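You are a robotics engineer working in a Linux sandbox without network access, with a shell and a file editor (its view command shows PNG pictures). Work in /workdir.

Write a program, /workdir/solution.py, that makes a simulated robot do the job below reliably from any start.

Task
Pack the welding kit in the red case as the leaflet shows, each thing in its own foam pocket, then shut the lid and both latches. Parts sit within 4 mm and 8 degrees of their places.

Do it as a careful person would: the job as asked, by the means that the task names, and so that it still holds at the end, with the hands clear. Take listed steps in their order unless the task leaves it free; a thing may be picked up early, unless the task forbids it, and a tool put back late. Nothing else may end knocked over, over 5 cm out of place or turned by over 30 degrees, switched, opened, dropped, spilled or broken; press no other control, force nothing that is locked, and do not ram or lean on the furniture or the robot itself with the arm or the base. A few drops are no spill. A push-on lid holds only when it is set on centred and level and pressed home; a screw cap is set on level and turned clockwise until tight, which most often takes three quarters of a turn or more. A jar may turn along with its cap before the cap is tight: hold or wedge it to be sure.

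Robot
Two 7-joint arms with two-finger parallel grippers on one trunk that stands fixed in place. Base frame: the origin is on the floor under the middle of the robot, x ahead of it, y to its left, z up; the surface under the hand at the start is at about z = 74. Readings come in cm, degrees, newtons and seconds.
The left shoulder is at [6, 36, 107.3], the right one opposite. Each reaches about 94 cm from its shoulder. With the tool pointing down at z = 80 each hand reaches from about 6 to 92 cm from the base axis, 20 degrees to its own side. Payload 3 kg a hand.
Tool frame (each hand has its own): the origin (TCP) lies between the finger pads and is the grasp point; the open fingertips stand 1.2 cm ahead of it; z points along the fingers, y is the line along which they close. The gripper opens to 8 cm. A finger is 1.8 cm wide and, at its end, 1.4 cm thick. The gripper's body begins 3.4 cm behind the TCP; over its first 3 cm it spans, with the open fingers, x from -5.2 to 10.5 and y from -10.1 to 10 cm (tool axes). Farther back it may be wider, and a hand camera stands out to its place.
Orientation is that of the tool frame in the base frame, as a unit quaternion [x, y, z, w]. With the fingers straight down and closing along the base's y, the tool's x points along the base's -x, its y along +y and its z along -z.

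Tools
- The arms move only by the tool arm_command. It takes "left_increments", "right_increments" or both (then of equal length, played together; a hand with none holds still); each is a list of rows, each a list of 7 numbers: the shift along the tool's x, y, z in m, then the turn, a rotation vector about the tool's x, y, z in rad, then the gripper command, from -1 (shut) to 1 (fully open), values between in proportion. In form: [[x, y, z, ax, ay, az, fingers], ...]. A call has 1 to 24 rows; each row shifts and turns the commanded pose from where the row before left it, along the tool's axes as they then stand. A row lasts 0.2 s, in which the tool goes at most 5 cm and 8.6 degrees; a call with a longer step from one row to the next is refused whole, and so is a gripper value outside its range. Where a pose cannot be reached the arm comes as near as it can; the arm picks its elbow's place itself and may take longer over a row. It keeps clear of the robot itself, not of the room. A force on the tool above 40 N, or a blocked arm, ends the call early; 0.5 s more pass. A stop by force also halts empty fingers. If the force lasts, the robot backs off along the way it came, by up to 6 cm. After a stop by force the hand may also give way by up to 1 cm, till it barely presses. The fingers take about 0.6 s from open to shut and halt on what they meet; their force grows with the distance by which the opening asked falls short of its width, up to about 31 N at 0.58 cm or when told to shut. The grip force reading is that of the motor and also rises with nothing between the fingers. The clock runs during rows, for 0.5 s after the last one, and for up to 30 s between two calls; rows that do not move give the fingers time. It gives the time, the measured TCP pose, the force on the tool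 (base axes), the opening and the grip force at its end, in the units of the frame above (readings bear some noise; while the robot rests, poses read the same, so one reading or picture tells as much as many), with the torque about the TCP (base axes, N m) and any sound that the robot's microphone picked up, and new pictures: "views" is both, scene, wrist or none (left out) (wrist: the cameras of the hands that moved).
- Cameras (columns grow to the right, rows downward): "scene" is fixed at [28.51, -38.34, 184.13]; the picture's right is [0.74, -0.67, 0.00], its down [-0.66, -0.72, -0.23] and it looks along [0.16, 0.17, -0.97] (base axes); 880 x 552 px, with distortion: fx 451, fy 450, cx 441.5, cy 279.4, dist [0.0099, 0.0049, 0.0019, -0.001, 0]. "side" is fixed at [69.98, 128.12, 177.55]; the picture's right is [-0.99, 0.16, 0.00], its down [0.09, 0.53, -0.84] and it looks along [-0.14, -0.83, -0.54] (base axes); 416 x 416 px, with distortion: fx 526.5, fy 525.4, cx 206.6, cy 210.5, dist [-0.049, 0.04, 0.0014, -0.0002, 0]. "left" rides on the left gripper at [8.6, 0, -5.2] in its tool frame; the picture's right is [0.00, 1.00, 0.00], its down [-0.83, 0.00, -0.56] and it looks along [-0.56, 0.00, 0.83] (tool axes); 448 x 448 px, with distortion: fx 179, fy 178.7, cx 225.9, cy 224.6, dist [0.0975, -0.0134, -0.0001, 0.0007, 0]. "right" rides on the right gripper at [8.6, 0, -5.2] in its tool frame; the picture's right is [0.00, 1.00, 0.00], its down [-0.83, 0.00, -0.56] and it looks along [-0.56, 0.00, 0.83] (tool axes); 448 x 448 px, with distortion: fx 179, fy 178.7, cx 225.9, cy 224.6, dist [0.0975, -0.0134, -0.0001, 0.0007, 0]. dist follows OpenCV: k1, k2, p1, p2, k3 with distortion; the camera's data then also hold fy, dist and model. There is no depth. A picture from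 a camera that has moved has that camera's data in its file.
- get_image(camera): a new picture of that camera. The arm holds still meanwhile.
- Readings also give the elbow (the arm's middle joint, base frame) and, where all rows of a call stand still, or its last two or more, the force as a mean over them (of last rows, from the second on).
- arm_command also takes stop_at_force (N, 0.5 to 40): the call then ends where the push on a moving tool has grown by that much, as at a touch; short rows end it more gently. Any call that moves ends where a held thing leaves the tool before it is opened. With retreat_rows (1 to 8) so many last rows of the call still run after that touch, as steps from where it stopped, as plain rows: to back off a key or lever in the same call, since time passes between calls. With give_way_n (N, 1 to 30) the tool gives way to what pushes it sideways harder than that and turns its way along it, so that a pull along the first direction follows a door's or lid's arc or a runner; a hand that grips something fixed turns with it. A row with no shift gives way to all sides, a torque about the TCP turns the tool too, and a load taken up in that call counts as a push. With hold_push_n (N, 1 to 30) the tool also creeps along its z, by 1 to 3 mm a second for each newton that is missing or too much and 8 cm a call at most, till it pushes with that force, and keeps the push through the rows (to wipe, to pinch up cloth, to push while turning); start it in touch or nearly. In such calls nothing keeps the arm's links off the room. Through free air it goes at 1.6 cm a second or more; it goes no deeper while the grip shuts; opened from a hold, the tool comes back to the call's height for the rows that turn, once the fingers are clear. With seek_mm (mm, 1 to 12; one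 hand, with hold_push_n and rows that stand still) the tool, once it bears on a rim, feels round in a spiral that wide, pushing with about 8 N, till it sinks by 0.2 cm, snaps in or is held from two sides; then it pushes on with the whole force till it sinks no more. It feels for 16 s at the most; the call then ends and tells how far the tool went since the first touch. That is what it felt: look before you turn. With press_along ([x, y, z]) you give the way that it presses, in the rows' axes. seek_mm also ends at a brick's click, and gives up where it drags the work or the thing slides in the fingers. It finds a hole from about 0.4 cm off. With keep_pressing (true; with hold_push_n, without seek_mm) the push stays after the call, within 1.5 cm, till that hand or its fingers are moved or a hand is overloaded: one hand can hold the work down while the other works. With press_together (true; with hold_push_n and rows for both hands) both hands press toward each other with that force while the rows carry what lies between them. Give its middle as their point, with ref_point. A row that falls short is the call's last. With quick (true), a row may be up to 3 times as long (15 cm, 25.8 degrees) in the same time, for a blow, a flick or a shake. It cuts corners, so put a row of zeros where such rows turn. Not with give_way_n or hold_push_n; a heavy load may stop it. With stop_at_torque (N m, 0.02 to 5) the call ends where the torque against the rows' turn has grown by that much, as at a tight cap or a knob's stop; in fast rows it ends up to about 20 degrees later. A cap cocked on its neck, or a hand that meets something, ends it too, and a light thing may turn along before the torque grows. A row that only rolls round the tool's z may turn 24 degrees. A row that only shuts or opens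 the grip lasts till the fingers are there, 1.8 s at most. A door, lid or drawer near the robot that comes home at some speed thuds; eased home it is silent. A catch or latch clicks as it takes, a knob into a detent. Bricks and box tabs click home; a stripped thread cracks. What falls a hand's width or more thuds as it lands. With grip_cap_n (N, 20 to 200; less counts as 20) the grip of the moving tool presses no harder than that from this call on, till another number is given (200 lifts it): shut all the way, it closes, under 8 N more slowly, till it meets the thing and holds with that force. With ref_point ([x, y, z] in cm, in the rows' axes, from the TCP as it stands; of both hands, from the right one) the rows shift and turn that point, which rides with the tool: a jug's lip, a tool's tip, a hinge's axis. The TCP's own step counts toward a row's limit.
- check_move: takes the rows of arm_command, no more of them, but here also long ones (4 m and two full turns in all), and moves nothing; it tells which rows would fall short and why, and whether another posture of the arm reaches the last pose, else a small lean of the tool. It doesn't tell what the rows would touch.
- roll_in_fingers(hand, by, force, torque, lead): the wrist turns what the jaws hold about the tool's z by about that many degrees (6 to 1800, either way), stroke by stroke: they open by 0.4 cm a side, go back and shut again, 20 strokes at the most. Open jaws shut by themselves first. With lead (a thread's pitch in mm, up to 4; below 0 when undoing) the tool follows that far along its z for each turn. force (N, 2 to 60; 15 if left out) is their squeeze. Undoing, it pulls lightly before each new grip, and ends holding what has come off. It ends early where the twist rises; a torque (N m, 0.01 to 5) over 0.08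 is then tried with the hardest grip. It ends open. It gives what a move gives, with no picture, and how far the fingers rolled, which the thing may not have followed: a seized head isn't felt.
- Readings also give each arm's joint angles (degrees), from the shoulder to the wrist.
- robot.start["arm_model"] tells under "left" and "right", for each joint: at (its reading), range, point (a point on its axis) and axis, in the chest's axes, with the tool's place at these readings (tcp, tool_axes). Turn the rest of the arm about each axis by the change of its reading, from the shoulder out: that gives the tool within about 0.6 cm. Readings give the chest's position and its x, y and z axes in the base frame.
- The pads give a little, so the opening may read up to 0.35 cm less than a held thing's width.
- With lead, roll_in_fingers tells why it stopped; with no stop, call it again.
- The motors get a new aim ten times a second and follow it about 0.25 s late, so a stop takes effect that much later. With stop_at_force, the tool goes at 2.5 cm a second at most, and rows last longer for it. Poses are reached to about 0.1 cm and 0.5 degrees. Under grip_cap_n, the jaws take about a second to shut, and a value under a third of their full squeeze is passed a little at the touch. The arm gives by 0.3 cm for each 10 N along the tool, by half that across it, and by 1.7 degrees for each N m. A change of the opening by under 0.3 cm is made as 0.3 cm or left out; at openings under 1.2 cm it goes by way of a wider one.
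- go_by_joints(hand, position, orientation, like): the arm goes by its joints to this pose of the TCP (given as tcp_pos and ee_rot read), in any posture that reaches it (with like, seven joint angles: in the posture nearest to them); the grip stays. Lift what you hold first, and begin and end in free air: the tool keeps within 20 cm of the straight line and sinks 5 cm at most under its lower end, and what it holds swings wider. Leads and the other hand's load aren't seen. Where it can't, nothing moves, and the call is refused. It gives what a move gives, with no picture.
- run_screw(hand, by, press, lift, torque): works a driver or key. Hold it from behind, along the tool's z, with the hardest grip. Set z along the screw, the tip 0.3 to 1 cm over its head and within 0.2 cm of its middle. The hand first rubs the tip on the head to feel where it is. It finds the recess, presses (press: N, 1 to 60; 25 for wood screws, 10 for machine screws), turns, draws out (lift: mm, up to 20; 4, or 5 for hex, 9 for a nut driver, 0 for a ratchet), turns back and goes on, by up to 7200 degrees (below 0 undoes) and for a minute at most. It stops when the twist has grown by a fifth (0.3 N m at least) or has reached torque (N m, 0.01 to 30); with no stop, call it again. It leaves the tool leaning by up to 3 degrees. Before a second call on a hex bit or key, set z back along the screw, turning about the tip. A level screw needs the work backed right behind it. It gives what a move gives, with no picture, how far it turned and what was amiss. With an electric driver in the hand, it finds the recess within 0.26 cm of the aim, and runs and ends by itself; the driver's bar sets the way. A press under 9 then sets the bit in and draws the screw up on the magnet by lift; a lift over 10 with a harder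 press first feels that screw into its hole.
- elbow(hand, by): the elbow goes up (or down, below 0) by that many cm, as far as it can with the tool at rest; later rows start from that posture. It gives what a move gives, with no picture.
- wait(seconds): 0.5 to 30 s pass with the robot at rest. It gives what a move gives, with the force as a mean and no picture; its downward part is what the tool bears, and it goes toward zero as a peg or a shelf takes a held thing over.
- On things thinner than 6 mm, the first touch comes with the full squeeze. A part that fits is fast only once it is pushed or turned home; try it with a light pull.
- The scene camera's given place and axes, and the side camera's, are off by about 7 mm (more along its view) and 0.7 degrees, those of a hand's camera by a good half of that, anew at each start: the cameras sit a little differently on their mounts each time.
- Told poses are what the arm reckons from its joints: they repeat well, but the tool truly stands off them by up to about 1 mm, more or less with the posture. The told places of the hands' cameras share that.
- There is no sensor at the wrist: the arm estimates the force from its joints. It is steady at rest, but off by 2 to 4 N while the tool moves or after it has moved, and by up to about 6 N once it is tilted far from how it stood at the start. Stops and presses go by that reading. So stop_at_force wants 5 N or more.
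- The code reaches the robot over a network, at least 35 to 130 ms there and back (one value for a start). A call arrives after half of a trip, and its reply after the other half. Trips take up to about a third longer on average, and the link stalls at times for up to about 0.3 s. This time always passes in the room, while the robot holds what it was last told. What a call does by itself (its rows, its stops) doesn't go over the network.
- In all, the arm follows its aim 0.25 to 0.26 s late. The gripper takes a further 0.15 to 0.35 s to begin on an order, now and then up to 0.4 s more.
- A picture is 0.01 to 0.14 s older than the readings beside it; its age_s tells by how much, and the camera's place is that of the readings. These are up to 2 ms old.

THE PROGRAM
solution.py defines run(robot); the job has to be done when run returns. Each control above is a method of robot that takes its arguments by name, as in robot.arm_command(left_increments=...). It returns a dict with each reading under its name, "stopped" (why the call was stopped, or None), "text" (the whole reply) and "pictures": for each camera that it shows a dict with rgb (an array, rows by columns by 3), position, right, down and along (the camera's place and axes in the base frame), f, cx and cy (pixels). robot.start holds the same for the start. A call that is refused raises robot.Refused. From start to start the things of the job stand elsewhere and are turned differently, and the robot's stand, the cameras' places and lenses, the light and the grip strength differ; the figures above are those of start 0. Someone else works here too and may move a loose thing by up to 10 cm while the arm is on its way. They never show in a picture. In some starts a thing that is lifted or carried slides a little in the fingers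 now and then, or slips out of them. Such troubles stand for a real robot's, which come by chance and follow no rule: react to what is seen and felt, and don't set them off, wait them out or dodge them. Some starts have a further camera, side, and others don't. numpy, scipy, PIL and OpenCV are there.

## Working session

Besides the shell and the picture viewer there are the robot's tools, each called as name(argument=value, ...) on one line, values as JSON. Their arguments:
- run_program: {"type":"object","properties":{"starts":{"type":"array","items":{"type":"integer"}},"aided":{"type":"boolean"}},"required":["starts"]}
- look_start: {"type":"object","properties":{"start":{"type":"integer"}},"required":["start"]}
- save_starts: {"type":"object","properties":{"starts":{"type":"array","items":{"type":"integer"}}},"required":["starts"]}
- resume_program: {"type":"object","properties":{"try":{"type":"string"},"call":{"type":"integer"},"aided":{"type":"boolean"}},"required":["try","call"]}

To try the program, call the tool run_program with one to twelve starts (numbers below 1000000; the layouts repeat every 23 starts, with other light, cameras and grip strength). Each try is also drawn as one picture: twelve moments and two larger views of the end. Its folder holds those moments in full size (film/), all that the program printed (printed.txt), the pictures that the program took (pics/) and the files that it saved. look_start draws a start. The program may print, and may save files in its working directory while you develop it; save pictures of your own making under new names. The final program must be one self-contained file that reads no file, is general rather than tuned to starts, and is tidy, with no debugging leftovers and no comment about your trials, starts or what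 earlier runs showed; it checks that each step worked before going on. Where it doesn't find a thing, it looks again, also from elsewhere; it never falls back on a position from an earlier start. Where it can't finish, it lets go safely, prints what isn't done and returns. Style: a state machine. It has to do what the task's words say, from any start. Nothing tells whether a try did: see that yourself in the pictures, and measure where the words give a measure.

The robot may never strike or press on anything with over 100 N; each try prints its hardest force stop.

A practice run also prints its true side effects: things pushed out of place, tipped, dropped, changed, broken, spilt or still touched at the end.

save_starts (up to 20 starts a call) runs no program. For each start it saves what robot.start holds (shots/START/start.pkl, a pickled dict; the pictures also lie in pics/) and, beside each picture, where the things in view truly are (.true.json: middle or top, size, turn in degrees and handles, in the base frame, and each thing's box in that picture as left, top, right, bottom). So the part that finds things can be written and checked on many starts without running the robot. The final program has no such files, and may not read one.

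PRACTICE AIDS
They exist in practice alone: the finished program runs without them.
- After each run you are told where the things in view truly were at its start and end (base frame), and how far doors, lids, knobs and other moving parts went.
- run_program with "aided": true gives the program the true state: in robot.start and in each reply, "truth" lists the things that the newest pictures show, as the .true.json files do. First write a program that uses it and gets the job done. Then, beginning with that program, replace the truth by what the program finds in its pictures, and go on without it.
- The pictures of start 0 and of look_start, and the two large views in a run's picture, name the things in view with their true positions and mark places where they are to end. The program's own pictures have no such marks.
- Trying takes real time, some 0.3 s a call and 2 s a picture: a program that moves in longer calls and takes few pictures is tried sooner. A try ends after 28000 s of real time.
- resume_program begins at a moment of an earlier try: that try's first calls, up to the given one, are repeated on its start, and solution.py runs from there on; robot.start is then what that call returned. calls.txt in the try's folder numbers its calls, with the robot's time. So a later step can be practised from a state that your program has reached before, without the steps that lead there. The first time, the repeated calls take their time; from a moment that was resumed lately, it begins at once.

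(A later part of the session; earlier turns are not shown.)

```bash
cd /workdir && sed -n 270,540p src/f_plan.py
```

```text
        return self.whim * self.chance.random(count)

    def obstacles(self, arm, hold=None, without=None, lid=LID_OPEN):
        """What is in an arm's way while the other one holds the lid, or is parked with the lid at that angle."""
        other = self.other(arm)
        pose = hold.pose(self.scene.case, hold.low) if hold else other.parking
        return self.scene.fixtures(hold.low if hold else lid) + self.scene.things(without) + other.solids(pose)

    def obstacles_now(self, arm):
        return self.scene.fixtures() + self.scene.things() + self.other(arm).solids()

    def route(self, arm, goal):
        """A way that also stays above any small thing that has not been seen yet."""
        bench, *solids = self.obstacles_now(arm)
        lowest = arm.hand_room(np.array([arm.aim, goal]), [bench], arm.opening, arm.load, 5).min()
        solids.append(bench.moved(shift(z=np.clip(lowest - 1.2, 0, 3.5))))
        return Router(arm, solids, self.scene.hazard, self.chance).route(goal)

    def retreat(self, arm):
        """The roomiest pose a little way up or back from where an arm has stopped."""
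        back = -unit(arm.pose[:3, 2] * (1, 1, 0))
        poses = [shift(*(back * far + (0, 0, up))) @ arm.pose for far, up in ((0, 3), (2, 2), (3, 0), (0, 1), (0, 0))]
        return poses[arm.room(poses, self.obstacles_now(arm), arm.width, arm.load).argmax()]

    def viewpoint(self, arms, target, far, hold=None, facing=None, oblique=0.0):
        """An arm and a pose from which its camera sees a point from about so far and so oblique."""
        poses, costs = [], []
        for yaw, tilt, up, scale in itertools.product(range(0, 360, 30), (0, 20, -20), (0, 17, 34), (1, 1.35, 1.8)):
            pose = tool((0, 0, 0), yaw) @ spin(y=tilt)
            way = (pose @ spin(y=up - CAMERA_SLANT))[:3, 2]
            poses.append(shift(*(target - way * far * scale - pose[:3, :3] @ CAMERA_AT)) @ pose)
            costs.append(abs(CAMERA_SLANT - up - tilt - oblique) + 0.6 * abs(tilt) + 0.2 * up + 60 * (scale - 1))
        best = (np.inf, None, None)
        for arm in arms:
            solids = self.obstacles(arm, hold, lid=self.scene.lid)
            totals = (np.array(costs) + 10 * self.jitter(len(costs)) + 0.3 * np.linalg.norm(target - arm.shoulder)
                      + [0.15 * apart(pose, arm.aim if facing is None else facing)[1] for pose in poses])
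            for batch in np.array_split(np.argsort(totals), 9):
                rooms = arm.room([poses[k] for k in batch], solids, FULL_OPENING)
                good = [k for k, room in zip(batch, rooms) if room > 1.2 and poses[k][2, 3] > BENCH_HEIGHT + 6
                        and not hidden(solids, carry(poses[k], CAMERA_AT), target[None] + (0, 0, 1), 0, 0.75).any()]
                if good:
                    best = min(best, (totals[good[0]], arm, poses[good[0]]), key=lambda option: option[0])
                    break
        if best[1] is None:
            raise NoWay("no camera gets a view of that place")
        return best[1:]

    def insertions(self, arm, options, pocket, margin=0.1):
        """For each grasp: the cost of packing with it, and the part's frame in the pocket's as it is let go."""
        kind = pocket.kind
        solids = self.scene.fixtures(LID_OPEN) + self.scene.things() + self.other(arm).solids(self.other(arm).parking)
        turns = [spin(z=yaw) for yaw in np.arange(0, 360, kind.repeat or 15)]
        seats = np.array([[self.scene.case @ pocket.pose @ turn @ grasp.after for turn in turns] for grasp in options])
        seats, same = np.unique(np.round(seats.reshape(-1, 4, 4), 6) + 0.0, axis=0, return_inverse=True)
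        openings = np.zeros(len(seats))
        openings[same.ravel()] = np.repeat([grasp.width + self.RELEASE for grasp in options], len(turns))
        costs, heights = np.full(len(seats), np.inf), np.zeros(len(seats))
        untried = arm.room(shift(z=kind.depth + self.PLACE_HOVER) @ seats, solids, openings) > margin + 0.4
        for height in np.arange(0, kind.depth - margin - 0.1, 0.1):
            if untried.any():
                rooms = arm.room(shift(z=height) @ seats[untried], solids, openings[untried], enough=0.3)
                costs[untried] = np.where(rooms > margin / 2, 4 * height + 5 * (0.3 - rooms), np.inf)
                heights[untried] = height
                untried &= np.isinf(costs)
        costs += self.jitter(len(seats)) + [0.004 * apart(seat, tool(seat[:3, 3]))[1] for seat in seats]
        return [(costs[row].min(), shift(z=heights[row][costs[row].argmin()]) @ turns[costs[row].argmin()])
                for row in same.reshape(len(options), -1)]

    def pickups(self, arm, kind, options, pose, solids):
        """For each grasp: the cost of taking a part at a pose with it, and how wide to open for that."""
        ways = np.array([grasp.way(pose) for grasp in options])
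        ways = np.concatenate([ways, (ways[:, 1:2] + ways[:, 2:]) / 2], 1)
        spans, margins = np.array([(grasp.span, 0.1 if grasp.plain else 0.03) for grasp in options]).T
        costs, openings = np.full(len(ways), np.inf), np.zeros(len(ways))
        free = min(0.2, kind.skin.clearance(solids, pose[None], 1)[0] - 0.05)
        for play in (1.2, 0.6):
            chosen = np.flatnonzero(np.isinf(costs) & (spans + play <= FULL_OPENING))
            least = np.full(len(ways), 0.4)
            for stage, extra in enumerate((0, 0, 0.5, 0)):
                rooms = arm.room(ways[chosen, stage], solids, spans[chosen] + play, enough=0.4 + extra)
                carried = ways[chosen, stage] @ np.reshape([inverse(options[k].after) for k in chosen], (-1, 4, 4))
                least[chosen] = np.minimum(least[chosen], rooms - extra)
                chosen = chosen[(rooms > margins[chosen]) & (kind.skin.clearance(solids, carried, 0.3) > free)]
            costs[chosen] = [options[k].cost + 8 * (0.4 - least[k]) + 2 * (1.2 - play) for k in chosen]
            openings[chosen] = spans[chosen] + play
        for k in np.flatnonzero(np.isfinite(costs)):
            at = ways[k, 0]
            costs[k] += 0.004 * apart(at, tool(at[:3, 3]))[1] + 0.04 * np.linalg.norm(at[:3, 3] - arm.shoulder)
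        return costs + self.jitter(len(ways)), openings

    def picks(self, part, options, holds, pose=None):
        """The ways to take a part with these grasps while the lid is held so, each with its cost."""
        result = []
        for hold in filter(None, holds) if self.scene.behind_lid(part) else holds:
            for arm in [self.other(hold.arm)] if hold else self.arms:
                solids, enough = self.obstacles(arm, hold, part), len(result) + 30
                for batch in (options[first:first + 800] for first in range(0, len(options), 800)):
                    if len(result) < enough:
                        costs, openings = self.pickups(arm, part.kind, batch, part.pose if pose is None else pose, solids)
                        result += [(costs[k], Pick(arm, part, batch[k], openings[k], hold))
                                   for k in np.flatnonzero(np.isfinite(costs))]
        return sorted(result, key=lambda way: way[0])

    def direct_pick(self, part, pocket):
        """The best pick after which the part can go straight into its pocket."""
        ways, totals = self.picks(part, plain_grasps(part.kind), [None]), []
        for arm in self.arms:
            own = [(cost, pick) for cost, pick in ways if pick.arm is arm]
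            if own:
                packings = self.insertions(arm, [pick.grasp for _, pick in own], pocket)
                totals += [(cost + more, pick) for (cost, pick), (more, _) in zip(own, packings) if np.isfinite(more)]
        return replace(min(totals, key=lambda way: way[0])[1], direct=True) if totals else None

    def holds(self, hold):
        """The lid as it is now, left open, and held by any other arm."""
        others = [other for other in self.lid_holds() if not hold or other.arm is not hold.arm]
        return [hold] + [None] * bool(hold) + others

    def staged_pick(self, part, holds):
        """The best pick after which the part can be set down where it is easy to take."""
        ways = self.picks(part, grasps(part.kind), holds)
        ways.sort(key=lambda way: way[0] + 3 * (way[1].hold is not holds[0]))
        for _, pick in ways[:3] + ways[3::len(ways) // 4 + 1]:
            load = Load(part.kind, inverse(pick.grasp.after), pick.grasp.width)
            if self.resting_place(pick.arm, load, part.pose, pick.hold, part) is not None:
                return pick
        return None

    def pull(self, part, holds):
        """The shortest way to draw a part along the bench to where it can be picked."""
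        kind = part.kind
        starts = self.picks(part, presses(kind), holds) if kind.tops else []
        options = list({pick.grasp: None for _, pick in starts})
        around = self.scene.fixtures(LID_OPEN)[1:] + self.scene.things(part)
        for length in (4, 7, 10) if starts else ():
            ways = []
            for yaw in kind.pulls:
                step = (part.pose @ spin(z=yaw))[:3, 0] * length
                poses = np.array([shift(*step * share) @ part.pose for share in np.linspace(0, 1, length + 1)])
                rooms = kind.skin.clearance(around, poses, 0.5)
                if rooms.min() > rooms[0] - 0.1 and self.scene.on_bench(poses[-1]):
                    ends = {(pick.arm, pick.hold, pick.grasp): cost for cost, pick in self.picks(part, options, holds, poses[-1])}
                    drags = [(cost + ends[pick.arm, pick.hold, pick.grasp], pick) for cost, pick in starts
                             if (pick.arm, pick.hold, pick.grasp) in ends]
                    after = drags and self.picks(part, grasps(kind), holds, poses[-1])
                    if len(after) > 3:
                        cost, pick = min(drags, key=lambda way: way[0])
                        ways.append((cost + 2 * after[3][0], replace(pick, opening=0, pull=step)))
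            if ways:
                return min(ways, key=lambda way: way[0])[1]
        return None

    def pick(self, part, pocket, hold=None):
        """The best way to get a part: straight into its pocket, else by a resting place, else by a pull."""
        return (self.direct_pick(part, pocket) or self.staged_pick(part, self.holds(hold))
                or self.pull(part, self.holds(hold)))

    def fetch(self, hold):
        """While the lid is held low: a pick of any part that cannot be taken with the lid open."""
        parts = [part for part in self.scene.loose if part.kind.grips and not part.staged
                 and carry(inverse(self.scene.case), part.pose[:3, 3])[0] > HINGE[0]]
        parts.sort(key=lambda part: (not part.views, KIT.index(part.kind)))
        return next(filter(None, (self.staged_pick(part, [hold]) for part in parts
                                  if not self.picks(part, grasps(part.kind), [None]))), None)

    def clear_up(self, part, hold):
        """A pick that takes a near neighbour of a part away."""
        gaps = {other: distance(other.solids, carry(part.pose, part.kind.shell)).min()
                for other in self.scene.loose if other is not part and other.kind.grips}
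        near = sorted((other for other in gaps if gaps[other] < 5), key=gaps.get)
        return next(filter(None, (self.staged_pick(other, self.holds(hold)) for other in near)), None)

    def resting_place(self, arm, load, near, hold=None, without=None):
        """A frame on the bench at which the load can be set down, to be packed from there."""
        scene, kind, options = self.scene, load.kind, plain_grasps(load.kind)
        pocket = next(pocket for pocket in scene.empty_pockets() if pocket.kind is kind)
        packing = {hand: [grasp for grasp, (cost, _) in zip(options, self.insertions(hand, options, pocket, 0.12))
                          if np.isfinite(cost)] for hand in self.arms}
        spots = plane_points(scene.bench, np.arange(-18, 25, 2.0), np.arange(-42, 48, 2.0), -FOAM_HEIGHT).reshape(-1, 3)
        things = scene.fixtures(LID_OPEN)[1:] + scene.things(without)
        spots = spots[distance(things, spots + (0, 0, 1.5)) > 3]
        turns = np.array([spin(z=yaw) for yaw in range(0, 360, 15 if kind.repeat else 45)])
        poses = (np.array([frame(spot) for spot in spots]).reshape(-1, 1, 4, 4) @ turns).reshape(-1, 4, 4)
        bounds = moved(scene.bench, [box(-40, -20.6, -60, 150, -5, 5), box(10, 48, -27, 27, -5, 5), box(-40, 48, 46, 90, -5, 5)])
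        rooms = Skin(cloud(kind.solids, 1.5), 3).clearance(things + bounds, poses, 4)
        costs = (0.04 * np.linalg.norm((poses - near)[:, :3, 3], axis=1) - rooms + self.jitter(len(poses))
                 + 0.2 * np.maximum(carry(inverse(scene.bench), poses[:, :3, 3])[:, 0] - 13, 0))
        poses = poses[[k for k in np.argsort(costs) if rooms[k] > 1.0]]
        now, later = self.obstacles(arm, hold, without), scene.fixtures(LID_OPEN) + scene.things(without)
        for first in range(0, len(poses), 200):
            batch = poses[first:first + 200]
            batch = batch[arm.room(batch @ inverse(load.pose), now, load.width + 1.2) > 0.1]
            for pose in batch[::len(batch) // 5 + 1]:
                if (np.isfinite(self.pickups(arm, kind, [held(load)], pose, now)[0][0])
                        and any(np.isfinite(self.pickups(hand, kind, choice, pose, later)[0]).sum() > 1
                                for hand, choice in packing.items() if choice)):
                    return pose
        return None

    def lid_holds(self, lows=(12, 20, 30)):
        """For each arm that can, its best way of taking the lid down to one of these angles."""
        scene, holds = self.scene, []
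        for arm in self.arms:
            choices = itertools.product(lows, LATCHES, (0, -15, 15, 30), (-10, -25, -40, -55))
            others = scene.things() + self.other(arm).solids(self.other(arm).parking)
            for low, latch, *tilts in sorted(choices, key=lambda c: (
                    2 * c[0] - 1.5 * c[1] * np.sign(arm.shoulder[1]) + 0.4 * abs(c[2]) + 0.2 * abs(c[3]))):
                hold = LidHold(arm, latch, tuple(tilts), low)
                stages = hold.swing(LID_OPEN, low, 0, 25) + hold.swing(low, LID_OPEN, 0, 25)[1:]
                poses = [hold.pose(scene.case, *stage) for stage in stages]
                around = [poses[end] @ shift(z=-4) for end in (0, -1)] + (hold.unfolding(scene.case) if low else [])
                if arm.postures(poses + around)[1].all() and all(
                        arm.room(pose, scene.fixtures(angle, []) + others, 5)[0] > 0.3
                        for pose, (angle, _) in zip(poses, stages)):
                    holds.append(hold)
                    break
        return holds

    def shutting_hold(self):
        holds = self.lid_holds((0,))
        if not holds:
            raise NoWay("no arm can take the lid all the way down")
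        return holds[int(self.whim) % len(holds)]

    def touch(self, pocket):
        """An arm, a pose and an opening with which the fingertips rest on top of a packed part."""
        kind, seat = pocket.kind, level(self.scene.case, FOAM_TOP) @ self.scene.packed[pocket]
        grip = kind.grips[0]
        top, opening = kind.tops[0] if kind.tops else (0, 0, kind.height), max(0.0, grip.width - 2)
        poses = np.array([seat @ frame(top, (0, 0, yaw)) @ tilted_tool(tilt, 0.05)[0]
                          for tilt in TILTS[:9] for yaw in grip.yaws])
        ways = []
        for arm in self.arms:
            solids = self.obstacles(arm, None, pocket)
            good = np.all([arm.room(shift(z=up) @ poses, solids, opening) > 0.05 for up in (0, 4)], axis=0)
            ways += [(slant(pose) + 0.1 * apart(pose, arm.aim)[0], arm, pose) for pose in poses[good]]
        if not ways:
            raise NoWay(f"the packed {kind.name} cannot be touched")
        return *min(ways, key=lambda way: way[0])[1:], opening

    def latch_push(self, latch):
        """An arm and the poses through which its shut fingertips fold a latch down, leaning as they must."""
        corners = np.array([(x, y, FINGERTIP) for x in (-0.9, 0.9) for y in (-1.4, 1.4)])
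        angles, leans = np.array([-50, *range(-10, 91, 10)]), np.array([-15, -9, -4, 3, 10, 18, 26, 34])

        def pose(angle, hand, radius):
            tips = carry(hand, corners)
            lead = tips @ (1, 0, -1)
            point = np.add((-12.9, latch, 3.1), carry(spin(y=-angle), (-radius, 0, 0.15)))
            return self.scene.case @ shift(*(point - tips[lead > lead.max() - 0.1].mean(0))) @ hand

        for radius, aside in itertools.product((2.8, 2.4), (0, 14, 21, 27, 33, 39)):
            ways = []
            for arm, yaw, side in itertools.product(self.arms, (0, 180, -15, 15, 165, 195), {aside, -aside}):
                hand = tool((0, 0, 0), yaw, (side, 0, 0))
                poses = np.array([[pose(angle, spin(y=lean) @ hand, radius) for lean in leans] for angle in angles])
                solids = self.scene.fixtures(0, []) + self.other(arm).solids(self.other(arm).parking)
                good = (arm.room(poses, solids, 0).reshape(poses.shape[:2]) > 0.05) & (leans < 87 - angles[:, None])
                chosen = good.argmax(1)
                arc = list(poses[np.arange(len(angles)), chosen])
                if good.any(1).all() and np.ptp(arm.postures(arc)[0][:, 6]) < 120:
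                    ways.append((leans[chosen].max() + abs((yaw + 90) % 180 - 90) + 0.01 * yaw + 9 * self.jitter(1)[0], arm, arc))
            if ways:
                return min(ways, key=lambda way: way[0])[1:]
        raise NoWay("no arm reaches the latch")
```

```bash
cd /workdir && sed -n 1,270p src/g_job.py
```

```text
# ---------------------------------------------------------------------------- the job

class State(Enum):
    FIND_CASE = auto()
    CALIBRATE = auto()
    SURVEY = auto()
    CHOOSE = auto()
    SEARCH = auto()
    INSPECT = auto()
    PULL = auto()
    PICK = auto()
    SET_DOWN = auto()
    INSERT = auto()
    CHECK = auto()
    PRESS = auto()
    REVIEW = auto()
    SHUT = auto()
    LATCH = auto()
    RECOVER = auto()
    FINISH = auto()


class Job:
    """The state machine. Each state is the method of its name, which gives the next state."""

    BENCH_POINTS = [(-17, -34), (-2, -33), (14, -33), (29, -35), (-18, -14), (-18, 6),
                    (-17, 27), (-16, 45), (-1, 46), (0, 28), (14, 28), (16, 43), (31, 37)]
    POINTS_BEHIND_LID = [(24, -16), (24, 0), (24, 16)]
    PECKS = [(0, 0, 0), *0.1 * circle(6), *0.2 * circle(8)]
    PATIENCE = {State.CHOOSE: 40, State.SEARCH: 8, State.RECOVER: 10, State.PRESS: 6, State.SHUT: 4, State.LATCH: 7}

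    def __init__(self, robot):
        self.robot = robot
        self.arms = [Arm(robot, "right"), Arm(robot, "left")]
        self.scene = self.planner = None
        self.hold = self.plan = None
        self.doubtful = None
        self.lost_at = None
        self.unlatched = list(LATCHES)
        self.resume = State.FIND_CASE
        self.visits = Counter()
        self.most_packed = 0

    def run(self):
        state = State.FIND_CASE
        while state is not State.FINISH and self.visits[state] < self.PATIENCE.get(state, 30):
            note(self, state)
            self.visits[state] += 1
            try:
                state = getattr(self, state.name.lower())()
            except (Setback, self.robot.Refused) as setback:
                print(f"{state.name}: {setback}")
                state = State.RECOVER
        self.finish()

    @property
    def pocket(self):
        return self.scene.empty_pockets()[0]

    # Moves and looks that several states share

    def go(self, arm, goal):
        """Takes an arm to a pose by a clear way. The other one is parked unless it holds the lid."""
        other = self.planner.other(arm)
        if not (self.hold and self.hold.arm is other):
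            self.park(other)
        for pose, angles in self.planner.route(arm, goal):
            arm.swing(pose, angles)

    def park(self, arm):
        if apart(arm.aim, arm.parking)[0] > 1:
            for pose, angles in self.planner.route(arm, arm.parking):
                arm.swing(pose, angles)

    def free_arms(self):
        return [arm for arm in self.arms if not arm.load and not (self.hold and self.hold.arm is arm)]

    def look_at(self, arms, target, far, **wishes):
        arm, pose = self.planner.viewpoint(arms, target, far, self.hold, **wishes)
        self.go(arm, pose)
        if arm.opening < FULL_OPENING:
            arm.grip(FULL_OPENING)
        return arm.look()

    def scan(self, points, far=21, **wishes):
        """Looks at as many of these points of the bench as can be seen, for the things that are missing."""
        views = []
        for point in points:
            try:
                views.append(self.look_at(self.free_arms(), carry(self.scene.bench, (*point, -FOAM_HEIGHT)),
                                          far, **wishes))
            except NoWay as reason:
                note(self, "no look", point, reason)
        self.scene.detect(views)

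    def scan_behind_lid(self, kinds, far=20, oblique=15):
        for hold in filter(None, self.planner.holds(self.hold)):
            if any(self.scene.missing(kind) for kind in kinds):
                self.set_lid(hold)
                self.scan(self.POINTS_BEHIND_LID, far, oblique=oblique)

    def update_case(self, view, solids=()):
        scene = self.scene
        ways = [scene.fit_case] * bool(scene.empty_pockets()) + [scene.fit_full_case] * bool(scene.packed)
        for way, reaches in itertools.product(ways, ((3, 2, 1.5, 1.5), (9, 6, 4, 3, 2, 1.5))):
            found = way([view], reaches, solids=solids)
            note(self, "case", found, self.scene.case)
            if found.agreement > (0.6 if way == scene.fit_case else 0.45) and found.count > 35:
                scene.case = found.pose
                return
        raise Setback("the foam does not show where it was")

    def take_lid(self, hold):
        """Pinches a latch of the lid by its edges."""
        arm, scene = hold.arm, self.scene
        if scene.lid == LID_OPEN:
            self.update_case(self.look_at([arm], carry(scene.case, (-3, hold.latch / 2, 0)), 18))
        else:
            self.park(arm)
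        pinch = hold.pose(scene.case, scene.lid, scene.folds[hold.latch])
        arm.grip(5.5)
        self.go(arm, pinch @ shift(z=-4))
        arm.move(pinch, stop_at_force=10)
        arm.grip(0, 20)
        self.hold = hold
        self.swing_lid(scene.lid)

    def swing_lid(self, angle):
        hold, scene = self.hold, self.scene
        stages = hold.swing(scene.lid, angle, scene.folds[hold.latch])
        poses = [hold.pose(scene.case, *stage) for stage in stages]
        hold.arm.travel(*poses, step=1.5)
        scene.lid, scene.folds[hold.latch] = stages[nearest(poses, hold.arm.pose)]
        hold.arm.check_arrival()
        if not hold.firm:
            raise Setback("the latch is not between the fingers")

    def leave_lid(self):
        """Lets go of the latch. On the open lid, its flap is then stood up again."""
        hold, scene, self.hold = self.hold, self.scene, None
        hold.arm.grip(5.5)
        hold.arm.move(hold.arm.aim @ shift(z=-5))
        if scene.lid == LID_OPEN:
            hold.arm.grip(0)
            hold.arm.move(*hold.unfolding(scene.case), step=0.7, stop_at_force=12)
            scene.folds[hold.latch] = hold.UPRIGHT

    def set_lid(self, hold):
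        """Has the lid held low in the given way, or stand open."""
        if not self.hold and self.scene.lid < LID_OPEN:
            self.take_lid(self.planner.shutting_hold())
        if self.hold and self.hold != hold:
            self.park(self.planner.other(self.hold.arm))
            self.swing_lid(LID_OPEN - 1)
            self.scene.lid = LID_OPEN
            self.leave_lid()
        if hold and not self.hold:
            self.take_lid(hold)
            self.swing_lid(hold.low)

    def lose(self, part, views):
        """Forgets a part that is not where it was thought to be, and looks for it in the views."""
        self.scene.forget(part)
        self.lost_at = part.pose[:3, 3]
        self.scene.detect(views)
        return State.CHOOSE

    def approach(self):
        """Brings the fingers over the chosen part and fits it once more. Tells whether it is still there."""
        arm, part = self.plan.arm, self.plan.part
        arm.grip(self.plan.opening)
        self.go(arm, self.plan.grasp.way(part.pose)[2])
        views = [view for view in part.views if view.arm is arm] + [arm.look()]
        found = self.scene.fit_part(views, part, (4, 2.5, 1.5, 1.5))
        note(self, "hover", found, part.pose, part.kind)
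        part.views = ()
        last = self.scene.fit_part(views[-1:], Part(part.kind, found.pose), (1.5,), part)
        note(self, "last", last, found.pose, part.kind)
        if last.count > 15 and last.agreement < 0.35 or apart(found.pose, part.pose)[0] > 0.6:
            return False
        part.pose = found.pose
        return True

    def fit_load(self, arm, view, doubt, reaches=(5, 3, 2, 1.5)):
        """Fits the frame of the load in the tool's. The doubt's axes are level, with y across the fingers."""
        axes = spin(z=heading(arm.pose @ spin(z=90)) - 90)
        found = fit([view], arm.load.kind.edges, arm.pose @ arm.load.pose, doubt, reaches, axes=axes)
        note(self, "load", found, arm.pose @ arm.load.pose, arm.load.kind, axes)
        return replace(found, pose=inverse(arm.pose) @ found.pose)

    def has_slid(self, arm, view):
        """Notices whether the load has slid in the fingers, and how it sits now."""
        load = arm.load
        now = self.fit_load(arm, view, (0.01,) * 6, (1.5,))
        if now.agreement < load.agreement - 0.15:
            slid = self.fit_load(arm, view, (0.1, 0.02, 0.4, 0.2, 6, 1), (16, 10, 6, 3, 2, 1.5))
            if slid.agreement > now.agreement + 0.15:
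                load.pose, load.agreement = slid.pose, slid.agreement
                return True
        return False

    def sits_well(self, pocket, views):
        """Whether the views show a packed part down in its pocket."""
        seat = self.scene.case @ self.scene.packed[pocket]
        found = self.scene.fit_packed(views, pocket)
        note(self, "check", found, seat, pocket.kind)
        return found.agreement > 0.55 and found.pose[2, 3] - seat[2, 3] < 0.25 and slant(found.pose) < 4

    # The states

    def find_case(self):
        for arm in self.arms:
            arm.move(shift(z=max(0.0, 122 - arm.aim[2, 3])) @ arm.aim, arm.parking, step=4)
        arm = self.arms[0]
        for at in ((40, -18, 120), (48, -28, 122), (36, -5, 118)):
            arm.move(tool(at) @ spin(y=10), step=4)
            view = arm.look()
            scene = Scene(spot_case(view))
            found = scene.fit_case([view], (5, 4, 3, 2, 1.5))
            note(self, "spot", found, scene.case)
            if found.agreement > 0.6:
                self.scene = Scene(level(found.pose, FOAM_TOP))
                self.planner = Planner(self.scene, self.arms)
                arm.make_way(found.pose[1, 3])
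                return State.CALIBRATE
        raise Setback("the case is not in sight")

    def calibrate(self):
        """Learns from the foam's pockets how each hand's camera sits on its mount."""
        self.resume = State.CALIBRATE
        for arm, y in zip(self.arms, (-4, 3)):
            views = []
            for far, yaw, oblique in ((30, 0, 10), (21, 80, 10), (16, 0, 34), (15, 0, 0), (20, -80, 10), (15, -80, 34)):
                with suppress(NoWay, self.robot.Refused):
                    views.append(self.look_at([arm], carry(self.scene.case, (-3, y, 0)), far,
                                              facing=tool((0, 0, 0), yaw), oblique=oblique))
                found = self.scene.fit_case(views, (8, 6, 4, 3, 2, 1.5), arm)
                self.scene.case = found.pose
            note(self, "calibrate", found, self.scene.case)
            if len(views) < 4 or found.agreement < 0.7:
                raise Setback(f"the {arm.side} camera's pictures do not agree")
        self.scene.bench = level(self.scene.case, FOAM_TOP)
        return State.SURVEY

    def survey(self):
        self.resume = State.SURVEY
        self.set_lid(None)
        self.scan(self.BENCH_POINTS)
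        self.resume = State.CHOOSE
        self.scan_behind_lid(KIT)
        return State.CHOOSE

    def choose(self):
        """Plans how to get a part for the leaflet's next pocket, if need be by first moving a neighbour away."""
        scene, planner = self.scene, self.planner
        if not scene.empty_pockets():
            return State.REVIEW
        kind = self.pocket.kind
        parts = sorted((part for part in scene.loose if part.kind is kind), key=lambda part: (
            not part.views, not part.staged, scene.behind_lid(part)))
        plans = itertools.chain((planner.pick(part, self.pocket, self.hold) for part in parts),
                                (planner.clear_up(part, self.hold) for part in parts if not scene.missing(kind)))
        self.plan = self.hold and planner.fetch(self.hold) or next(filter(None, plans), None)
        if self.plan:
            self.set_lid(self.plan.hold)
            if not self.plan.part.views:
                return State.INSPECT
            return State.PICK if self.plan.pull is None else State.PULL
```

```bash
cd /workdir && sed -n 270,540p src/g_job.py; cat dev/debug.py dev/drop.py; cat build.sh
```

```text
            return State.PICK if self.plan.pull is None else State.PULL
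        if scene.missing(kind):
            return State.SEARCH
        for part in parts:
            scene.forget(part)
        raise Setback(f"the {kind.name} cannot be reached")

    def search(self):
        """Looks for the next part: round where it went missing, behind the lid and all over the bench."""
        scene, kind, turn = self.scene, self.pocket.kind, self.visits[State.SEARCH]
        lost_at, self.lost_at = self.lost_at, None
        if lost_at is not None:
            middle = carry(inverse(scene.bench), lost_at)[:2]
            self.scan([middle], 22)
            if scene.missing(kind):
                self.scan(middle + 8 * circle(4)[:, :2], 17)
            return State.CHOOSE
        if turn % 3 == 0:
            scene.mistakes.clear()
        if self.hold:
            self.scan_behind_lid([kind], 16, 10 * (turn % 4))
        if scene.missing(kind):
            self.set_lid(None)
            self.scan(self.BENCH_POINTS + self.planner.chance.uniform(-4, 4, 2), 18, oblique=10 * (turn % 3))
            self.scan_behind_lid([kind], 16, 10 * (turn % 4))
        return State.CHOOSE

    def inspect(self):
        """Looks at the chosen part from near by, to see that it is there and is what it seemed."""
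        arm, part, views = self.plan.arm, self.plan.part, []
        for oblique in (0, 30):
            views.append(self.look_at([arm], carry(part.pose, (*part.kind.grips[0].at[:2], part.kind.height / 2)),
                                      10 + 0.8 * part.kind.radius, facing=part.pose @ self.plan.grasp.before,
                                      oblique=oblique))
            kind, found = self.scene.identify(views[-1], part)
            note(self, "inspect", found, part.pose, kind)
            if found.agreement > 0.45:
                break
        else:
            return self.lose(part, views)
        same = kind is part.kind and apart(found.pose, part.pose)[0] < 0.3
        self.scene.confirm(part, kind, found.pose, views[-1:])
        return State.PICK if same and self.plan.direct else State.CHOOSE

    def pull(self):
        """Draws a part out of a tight place by pressing on it."""
        arm, part = self.plan.arm, self.plan.part
        if not self.approach():
            return State.INSPECT
        at, lifted, hover = self.plan.grasp.way(part.pose)
        arm.move(hover, lifted, step=0.5, stop_at_force=8)
        arm.move(at, step=0.1)
        arm.travel(shift(*self.plan.pull) @ at, step=0.3, stop_at_force=15)
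        part.pose = shift(*(arm.pose - at)[:2, 3]) @ part.pose
        arm.move(*self.plan.grasp.way(part.pose)[1:], step=0.5)
        return State.CHOOSE

    def pick(self):
        arm, part, grasp = self.plan.arm, self.plan.part, self.plan.grasp
        if not self.approach():
            return State.INSPECT
        at, lifted, hover = grasp.way(part.pose)
        arm.move(hover, lifted, at, step=0.5, stop_at_force=8)
        in_tool = inverse(arm.pose) @ at @ inverse(grasp.after)
        arm.grip(0)
        if not grasp.width - 0.45 < arm.width < grasp.span + 0.25:
            closed = arm.width
            arm.grip(self.plan.opening)
            arm.move(lifted, hover, step=1)
            raise Setback(f"the fingers closed to {closed} cm on the {part.kind.name}")
        self.scene.loose.remove(part)
        arm.load = Load(part.kind, shift(y=-(in_tool @ grasp.after)[1, 3]) @ in_tool, arm.width)
        turn = 0.1 if not part.kind.repeat else 2 if grasp.plain else 8
        found = self.fit_load(arm, arm.look(), (0.02 if grasp.plain else 0.3, 0.1, 0.05, 0.3, 0.1, turn))
        arm.load.pose, arm.load.agreement = found.pose, found.agreement
        arm.move(lifted, hover, step=1)
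        return State.INSERT if self.plan.direct else State.SET_DOWN

    def set_down(self):
        """Puts the part on a free spot of the bench, from which it can be packed."""
        arm = self.plan.arm
        load = arm.load
        spot = self.planner.resting_place(arm, load, arm.pose, self.hold)
        if spot is None and self.hold:
            self.set_lid(None)
            spot = self.planner.resting_place(arm, load, arm.pose)
        if spot is None:
            raise Setback(f"there is no place to set the {load.kind.name} down")
        at, lifted, hover = held(load).way(spot)
        self.go(arm, hover)
        if self.has_slid(arm, arm.look()):
            return State.SET_DOWN
        if not arm.travel(lifted, step=0.4, stop_at_force=8):
            arm.travel(shift(z=-0.2) @ at, step=0.05, stop_at_force=5)
        note(self, "set", arm, at)
        self.scene.loose.append(Part(load.kind, spot, staged=True))
        arm.release(0.8)
        arm.move(shift(z=0.5) @ arm.aim, hover, step=1)
        return State.CHOOSE

    def insert(self):
        """Lowers the part into its pocket. If it meets the foam, it looks again and then feels round."""
        arm, scene, pocket = self.plan.arm, self.scene, self.pocket
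        load, depth = arm.load, pocket.kind.depth
        cost, seat = self.planner.insertions(arm, [held(load)], pocket, 0)[0]
        if np.isinf(cost):
            return State.SET_DOWN
        low, high = seat[2, 3], depth + Planner.PLACE_HOVER

        def over(height, aside=(0, 0, 0)):
            return shift(*aside[:2], height - low) @ scene.case @ pocket.pose @ seat @ inverse(load.pose)

        self.go(arm, over(high))
        for pecks in (self.PECKS[:1], self.PECKS):
            view = arm.look()
            if self.has_slid(arm, view):
                return State.INSERT
            self.update_case(view, moved(arm.pose @ load.pose, load.kind.solids))
            arm.move(over(high), over(depth + 0.4), step=1, stop_at_force=10)
            for aside in pecks:
                arm.move(over(depth + 0.25, aside), step=0.3)
                stopped = arm.travel(over(low or -0.2, aside), step=0.08, stop_at_force=6)
                note(self, "down", arm, over(0), stopped, low)
                if arm.pose[2, 3] - over(0)[2, 3] < max(low + 0.12, depth - 0.5):
                    arm.release(Planner.RELEASE)
                    scene.packed[pocket] = pocket.pose @ spin(z=heading(seat))
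                    self.doubtful = pocket
                    arm.move(shift(z=high - low) @ arm.aim, step=1)
                    return State.CHECK
                arm.move(over(depth + 0.25, aside), step=0.3)
            arm.move(over(high), step=1)
        print(f"INSERT: the {pocket.kind.name} does not go in")
        return State.SET_DOWN

    def check(self):
        pocket, arm = self.doubtful, self.plan.arm
        if not (self.sits_well(pocket, [arm.look()]) or self.sits_well(pocket, [self.look_at(
                [arm], carry(self.scene.case @ pocket.pose, (0, 0, 2)), 11 + 0.8 * pocket.kind.radius, oblique=20)])):
            return State.PRESS
        return self.accept()

    def accept(self):
        self.doubtful = None
        if len(self.scene.packed) > self.most_packed:
            self.most_packed = len(self.scene.packed)
            self.visits.clear()
            self.planner.whim = 0.0
        return State.CHOOSE

    def press(self):
        """Presses a doubtful part down and feels how high it stands. If that is wrong, it is to be packed anew."""
        scene, pocket = self.scene, self.doubtful
        if pocket.kind is WELDER:
            return self.accept()
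        arm, on_top, opening = self.planner.touch(pocket)
        arm.grip(opening)
        self.go(arm, shift(z=4) @ on_top)
        arm.travel(shift(z=2) @ on_top, step=0.5, stop_at_force=6)
        arm.travel(shift(z=-0.6) @ on_top, step=0.08, stop_at_force=8)
        proud = arm.pose[2, 3] - on_top[2, 3]
        note(self, "proud", proud)
        arm.move(shift(z=4) @ on_top, step=1)
        if -0.4 < proud < 0.3:
            return self.accept()
        seat, self.doubtful = scene.packed.pop(pocket), None
        if proud > 0:
            scene.loose.append(Part(pocket.kind, shift(z=max(proud, pocket.kind.depth / 2)) @ scene.case @ seat))
            if not self.planner.pick(scene.loose[-1], pocket):
                print(f"PRESS: the {pocket.kind.name} stands {proud:.1f} cm high and cannot be taken out")
                scene.loose.pop()
                scene.packed[pocket] = seat
        return State.CHOOSE

    def review(self):
        """Makes sure that everything is still in its pocket."""
        self.set_lid(None)
        views = [self.look_at(self.arms, carry(self.scene.case, (-1, y, 0)), 19, oblique=10) for y in (11, 0, -11)]
        self.update_case(views[1])
        for pocket in POCKETS:
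            if not self.sits_well(pocket, views) and pocket not in self.visits:
                self.visits[pocket] += 1
                self.doubtful = pocket
                return State.PRESS
        return State.SHUT

    def shut(self):
        hold, scene = self.planner.shutting_hold(), self.scene
        self.take_lid(hold)
        self.swing_lid(6)
        hold.arm.travel(hold.pose(scene.case, 1.5), step=0.15, stop_at_force=8)
        gap = hold.arm.pose[2, 3] - hold.pose(scene.case, 2)[2, 3]
        note(self, "gap", gap)
        if gap > 1.0:
            raise Setback("the lid does not go all the way down")
        scene.lid = 0
        self.resume = State.LATCH
        self.leave_lid()
        return State.LATCH

    def latch(self):
        """Folds a latch down with the shut fingertips until it clicks."""
        self.unlatched.reverse()
        arm, arc = self.planner.latch_push(self.unlatched[-1])
        arm.grip(0)
        self.go(arm, arc[0])
        arm.sounds = ""
        if not arm.travel(*arc, step=0.4, stop_at_force=20):
            further = 0.2 if "click" in arm.sounds else 0.5 + 0.15 * self.visits[State.LATCH]
            arm.travel(shift(*self.scene.case[:3, 0] * further) @ arc[-1], step=0.1, stop_at_force=10)
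        clicked = "click" in arm.sounds
        arm.move(*arc[nearest(arc, arm.aim)::-1], step=1)
        if clicked:
            self.unlatched.pop()
        return State.LATCH if self.unlatched else State.FINISH

    def recover(self):
        """Takes stock of what the hands hold, backs them off, and looks again at the case and its lid."""
        if not self.planner:
            return self.resume
        scene = self.scene
        self.planner.whim += 1.0
        for arm in self.arms:
            if arm.load and not arm.holds_load:
                self.lost_at, arm.load = arm.pose[:3, 3], None
            if not (self.hold and self.hold.arm is arm):
                arm.travel(self.planner.retreat(arm), step=0.5, stop_at_force=10)
        if self.hold and not self.hold.firm:
            self.leave_lid()
        elif self.hold and abs(scene.lid - self.hold.low) > 1:
            self.park(self.planner.other(self.hold.arm))
            self.swing_lid(self.hold.low or 20)
        if any(arm.load for arm in self.arms):
            return State.SET_DOWN
        if not self.hold and self.resume is State.CHOOSE:
            view = self.look_at(self.arms, carry(scene.case, (-2, 0, 0)), 28, oblique=15)
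            scene.lid = 0 if scene.shows_lid_shut(view) else LID_OPEN
            if scene.lid:
                self.update_case(view)
        return State.PRESS if self.doubtful else self.resume

    def finish(self):
        """Lets go of whatever is held, takes the hands away and says what is not done."""
        steps = [lambda: any(arm.load for arm in self.arms) and self.set_down(),
                 lambda: [arm.lay_down() for arm in self.arms if arm.load],
                 lambda: self.hold and self.set_lid(None),
                 lambda: self.hold and self.leave_lid()]
        for step in steps + [lambda arm=arm: self.park(arm) for arm in self.arms if self.planner]:
            try:
                step()
            except (Setback, self.robot.Refused) as setback:
                print(f"FINISH: {setback}")
        undone = [f"pack the {pocket.kind.name}" for pocket in (self.scene.empty_pockets() if self.scene else POCKETS)]
        undone += ["shut the lid"] * (self.resume is not State.LATCH) + ["close a latch"] * len(self.unlatched)
        print("Not done: " + ", ".join(undone) if undone else "The kit is packed, the lid shut and both latches closed.")


def run(robot):
    Job(robot).run()


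# ---- development only: notes and logs
import pickle, time, os
np.set_printoptions(suppress=True, precision=2, linewidth=170)
LOG = dict(log=[], notes=[])
import builtins
_dbg = open('debug.txt', 'w')
def print(*a, show=False):
    builtins.print(*a, file=_dbg, flush=True)
    if show: builtins.print(*a)
_look = Arm.look
def _logged_look(self):
    v = _look(self); r = self.reply
    pic = {k: x for k, x in r['pictures'][self.side].items()}
    LOG['log'].append(dict(side=self.side, pic=pic, tool=self.pose, width=self.width, truth=r.get('truth'), time=r['time'], load=self.load and (self.load.kind.name, self.load.pose.copy())))
    return v
Arm.look = _logged_look
def _delta(a, b):
    return f"d{(a[:3,3]-b[:3,3])} r{Rotation.from_matrix(a[:3,:3]@b[:3,:3].T).as_rotvec(degrees=True).round(1)}"
def snapshot(job, **more):
    s = job.scene; h = job.hold
    LOG.setdefault('snaps', []).append(dict(case=s.case.copy(), bench=s.bench.copy(), lid=s.lid, folds=dict(s.folds), n=len(LOG['log']), call=CALLS[0],
        loose=[(p.kind.name, p.pose.copy(), p.staged) for p in s.loose], packed={POCKETS.index(k): v.copy() for k, v in s.packed.items()},
        hold=h and (h.arm.side, h.latch, h.tilts, h.low), arms=[(a.pose.copy(), a.angles.copy(), a.width) for a in job.arms], **more))
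def note(job, what, *a):
    t = max(arm.reply['time'] for arm in job.arms); n = len(LOG['log']) - 1
    if isinstance(what, State):
        extra = ''
        if what in (State.INSPECT, State.PICK, State.PULL):
            p = job.plan; g = p.part.pose @ p.grasp.before
            extra = f"{p.part.kind.name} {carry(inverse(job.scene.bench),p.part.pose[:3,3])[:2].round(1)} {p.arm.side} yaw{np.degrees(np.arctan2(-g[0,1]-g[1,0],g[1,1]-g[0,0])):.0f} slant{slant(g):.0f} skew{apart(p.grasp.before,p.grasp.after)[1]:.0f} open{p.opening:.1f} lid{job.scene.lid} {'direct' if p.direct else ''} {'' if p.pull is None else p.pull}"
        if what is State.CHOOSE and job.scene and len(job.scene.loose) != getattr(job, '_n', 0) - 1:
            extra = ' '.join(f"{p.kind.name.replace(' ','')[:9]}{tuple(carry(inverse(job.scene.bench),p.pose[:3,3])[:2].round().astype(int).tolist())+((round(heading(p.pose)),) if p.kind.repeat else ())}".replace(' ','') for p in job.scene.loose)
        if what is State.CHOOSE: job._n = len(job.scene.loose)
        if what in (State.CHOOSE, State.SEARCH, State.RECOVER) and job.scene: snapshot(job, state=what.name, lost_at=job.lost_at)
        print(f"[{t:.0f}s cpu{time.process_time():.0f} call{CALLS[0]}] {what.name} {extra}")
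    elif a and isinstance(a[0], Fit):
        f = a[0]; ref = a[1]
        if what == 'load': text = _delta(inverse(a[3]) @ f.pose, inverse(a[3]) @ ref)
        else: text = _delta(f.pose, ref)
        print(f"   #{n} {what} {f.agreement:.2f} n{f.count} {text}" + (f" z{f.pose[2,3]:.2f}" if what != 'load' else ''))
        LOG['notes'].append((n, what, f.pose, a[2].name if len(a) > 2 else None, job.scene and job.scene.case.copy()))
    elif a and isinstance(a[0], Arm):
        print(f"   {what} {_delta(a[0].pose, a[1])} F{a[0].force} w{a[0].width} q{a[0].angles.round()} {a[2:]}")
    else:
        print('  ', what, *a)
CALLS = [0]
class Counting:
    def __init__(s, r): s.r = r
    def __getattr__(s, k):
        f = getattr(s.r, k)
        if k in ('start', 'Refused'): return f
        def call(**kw):
            CALLS[0] += 1; out = f(**kw)
            heard = [l for l in out['text'].split('\n') if 'heard' in l]
            if heard or out.get('stopped'): print(f"      call{CALLS[0]} {k}", heard, out.get('stopped'))
            return out
        return call
def script(job): job.run()
def run(robot):
    job = Job(Counting(robot))
    try: script(job)
    finally:
        LOG.update(case=job.scene and job.scene.bench, mounts={a.side: a.mount for a in job.arms}, cameras={a.side: a.camera for a in job.arms})
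        print('mounts', [(a.mount[:3,3], turn_of(a.mount)) for a in job.arms])
        pickle.dump(LOG, open('log.pkl', 'wb'))


# ---- development only: let parts fall on the way, to practise the recovery
DROP = dict(chance=0.6, rng=np.random.default_rng(int(time.time() * 1000) % 100000 + os.getpid()), done=set(), kinds=None)
_go = Job.go
def _dropping_go(self, arm, goal):
    rng = DROP['rng']; key = self.pocket if arm.load else None
    if not arm.load or key in DROP['done'] or self.hold or (DROP['kinds'] and arm.load.kind not in DROP['kinds']):
        return _go(self, arm, goal)
    DROP['done'].add(key)
    if rng.random() > DROP['chance'] * (0.4 if arm.load.kind is WELDER else 1):
        return _go(self, arm, goal)
    self.park(self.planner.other(arm))
    stops = self.planner.route(arm, goal); at = rng.uniform(-0.3, 1) * len(stops)
    for pose, angles in stops[:max(0, int(at))]: arm.swing(pose, angles)
    ahead = arm.aim
    if at > 0:
        a, b = arm.angles, stops[int(at)][1]; way = arm.chain(np.array([a + (b - a) * (at % 1), b]))[2]
        arm.move(way[0], step=1.6, turn=5); ahead = way[1]
    d = (ahead - arm.aim)[:3, 3]; step = shift(*(unit(d) * min(1.2, np.linalg.norm(d) / 4)) @ arm.aim[:3, :3])
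    arm.opening = min(8, arm.width + 1.0)
    arm.command([arm.row(step)] * 3 + [arm.row()] * 3); arm.aim = arm.pose
    print('   DROPPED', arm.load.kind.name, carry(inverse(self.scene.bench), (arm.pose @ arm.load.pose)[:3, 3]))
    arm.move(shift(z=1.5) @ arm.aim); arm.grip(0)
    arm.check_arrival()
Job.go = _dropping_go
#!/bin/bash
cd /workdir && cat src/[a-g]_*.py "$@" > solution.py
```

```bash
cd /workdir/tmp && cat t64.py falls.py snap.py sub.py; cat show.py | head -60
```

```text
from falls import *
part=int(sys.argv[1]); only=sys.argv[2:] ; res=[]
for i,(run,d,vs,s) in enumerate(falls()):
    t=s['thing']; tag=f"{run[9:]}/{s['first']}"
    if i%2!=part or only and not any(o==tag or o in s['kind'] for o in only): continue
    if t and t['centre'][2]<70: continue
    sc,arms,pl=restore(run,d,s,junk=False); kind=KINDS[s['kind']]; t0=time.time()
    views=vs[s['first']:s['near']]; at=s['at'].copy()
    if t and np.abs(at[:2]-t['centre'][:2]).max()>5.5: at[:2]=np.array(t['centre'][:2])+3
    fs=sc.find_tumbled(views,kind,at,at[2]-74+kind.half[2]+1)
    def desc(f):
        c=S.carry(f.pose,kind.middle); tilt=np.degrees(np.arccos(np.clip(f.pose[2,2],-1,1)))
        return f"a{f.agreement:.2f} n{f.count} e{np.linalg.norm(c-(t['centre'] if t else at)):.1f} t{tilt:.0f}"
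    line=f"{tag} {kind.name[:10]} T{t and t['tilt']} v{len(views)}"
    if fs:
        b=fs[0]; o=[f for f in fs if np.linalg.norm((f.pose-b.pose)@(*kind.middle,1))>1 or np.dot(f.pose[:3,2],b.pose[:3,2])<.8]
        c=S.carry(b.pose,kind.middle); tilt=np.degrees(np.arccos(np.clip(b.pose[2,2],-1,1)))
        ok=t and np.linalg.norm(c-t['centre'])<.6 and (abs(tilt-t['tilt'])<5 or kind is S.MARKER)
        line=('   ' if ok else '!! ')+line+' | '+desc(b)+' | '+(desc(o[0]) if o else '')
        res.append((run,s['first'],b.pose,b.agreement,b.count))
    print(line,f"{time.time()-t0:.0f}s",flush=True)
pickle.dump(res,open(f'found{part}.pkl','wb'))
from snap import *
import glob,os
def falls(prefix='025'):
    for f in sorted(glob.glob(f'/workdir/runs/{prefix}_start*')):
        run=os.path.basename(f); d,vs=load(run)
        for s in d['snaps']:
            if s['state']=='FELL' and 'last' in s: yield run,d,vs,s
if __name__=='__main__':
    ims=[];lab=[]
    for run,d,vs,s in falls():
        t=s['thing']
        if t and t['centre'][2]>70 and (t['tilt']>5 or t['foot_top_z'][0]>74.3) and s['last']>s['near']:
            v=vs[s['last']-1]; c=v.project(np.array(t['centre'])); h=62 if KINDS[s['kind']].radius<3 else 95
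            ims.append(canvas(v,(*(c-h),*(c+h)),190/2/h)[0][:190,:190]); lab.append(f"{run[9:]}/{s['first']} {t['tilt']}")
    print(len(ims)); mont(ims,7,'a.png',labels=lab)
from why import *
KINDS={k.name:k for k in S.KIT+[S.BLOCK]}
def restore(run,d,s,junk=True):
    k=int(run.split('start')[1])%23; r=R(); r.start=pickle.load(open(f'/workdir/shots/{k}/start.pkl','rb')); arms=[S.Arm(r,'right'),S.Arm(r,'left')]
    sc=S.Scene(s['case']); sc.bench=s['bench']; sc.lid=s['lid']; sc.folds=dict(s['folds'])
    sc.loose=[S.Part(KINDS[n],p,staged=st) for n,p,st in s['loose'] if n in KINDS]
    if junk: sc.loose+=[S.Part(S.Kind('junk',[S.disc(2,0,4)],[],[]),p) for n,p,st in s['loose'] if n=='junk']
    sc.packed={S.POCKETS[i]:p for i,p in s['packed'].items()}
    for a,(p,q,w) in zip(arms,s['arms']): a.pose=a.aim=p; a.angles=q; a.width=a.opening=w
    arms[0].make_way(s['bench'][1,3])
    return sc,arms,S.Planner(sc,arms)
def snaps(run):
    d=pickle.load(open(f'/workdir/runs/{run}/log.pkl','rb')); return d,d['snaps']
def contacts(arm,solids,case,n=3):
    m,r=arm.links(arm.angles[None]); res=[]
    for s in solids:
        dd=s.distance(m[0])-r; res.append((dd.min(),f'link{dd.argmin()}',s))
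        for nm,b in zip(('fing','palm','cam','wrist'),(S.fingers(arm.width),S.PALM,S.CAMERA_BODY,S.WRIST)): res.append((s.distance(S.carry(arm.pose,S.cloud(b,.7))).min(),nm,s))
    return ' | '.join(f"{d:.1f} {nm}/{S.carry(S.inverse(case),s.pose[:3,3]).round().astype(int)}" for d,nm,s in sorted(res,key=lambda x:x[0])[:n])
def sub(f,a,b,n=1):
    f='/workdir/'+f; s=open(f).read(); assert s.count(a)>=1,(f,a); open(f,'w').write(s.replace(a,b) if n==0 else s.replace(a,b,n))
def between(f,a,b,new):
    f='/workdir/'+f; s=open(f).read(); i=s.index(a); j=s.index(b,i) if b else len(s); open(f,'w').write(s[:i]+new+s[j:])
import sys,pickle,numpy as np,cv2,itertools
sys.path.insert(0,'/workdir'); sys.path.insert(0,'/workdir/tmp')
import solution as S
from mont import mont
def canvas(v,crop=None,sc=2,gain=125):
    H,W=v.image.shape[:2]; x0,y0,x1,y1=[int(round(t)) for t in (crop or (0,0,W,H))]
    im=np.clip(v.image*gain,0,255).astype(np.uint8)[:,:,::-1]
    im=cv2.copyMakeBorder(im,300,300,300,300,0)[y0+300:y1+300,x0+300:x1+300]
    return cv2.resize(im,None,fx=sc,fy=sc,interpolation=cv2.INTER_CUBIC),(x0,y0,sc)
def dots(cv,uv,col=(0,255,255),r=1):
    im,(x0,y0,sc)=cv
    for p in (np.reshape(uv,(-1,2))-(x0,y0)+.5)*sc-.5:
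        cv2.circle(im,(int(p[0]*16),int(p[1]*16)),int(r*16),col,-1,cv2.LINE_AA,4)
def outl(cv,v,solids,step=.5,col=(0,255,255),r=.8):
    for s in solids:
        p=s.outline(v.eye,step)[0]
        if len(p):
            ok=(p-v.eye)@v.pose[:3,2]>1; dots(cv,v.project(p[ok]),col,r)
class FakeArm:
    def __init__(s,side,mount,camera): s.side=side; s.mount=mount; s.camera=camera
def load(run):
    d=pickle.load(open(f'/workdir/runs/{run}/log.pkl','rb')); arms={k:FakeArm(k,m,d.get('cameras',{}).get(k)) for k,m in d['mounts'].items()}
    vs=[]
    for e in d['log']:
        a=arms[e['side']]; a.pose=e['tool']; a.width=e['width']
        if a.camera is None: a.camera=S.inverse(a.pose)@S.camera_frame(e['pic'])
        v=S.View(e['pic'],a); v.e=e; vs.append(v)
    return d,vs
def overlay(v,kind,pose,size=420,gain=125,pad=12,solids=()):
    e=kind.edges(S.carry(S.inverse(pose),v.eye)); P=S.carry(pose,e[0]); ok=v.sees(P,solids)
    if not ok.any(): return np.zeros((size,size,3),np.uint8)
    P=P[ok]; uv=v.project(P); f,a,c=v.edges(P,e[1][ok]@pose[:3,:3].T,e[2][ok]@pose[:3,:3].T,e[3][ok],1.5)
    m=(uv.min(0)+uv.max(0))/2; h=round(np.ptp(uv,axis=0).max()/2+pad); m=m.round(); cv=canvas(v,(m[0]-h,m[1]-h,m[0]+h,m[1]+h),size/2/h,gain)
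    good=c*np.clip(2-np.abs(((f-uv)*a).sum(1))/.5,0,1)>.5
    dots(cv,uv[good],(255,255,0),1); dots(cv,uv[~good],(0,0,255),1); return cv[0][:size,:size]
```

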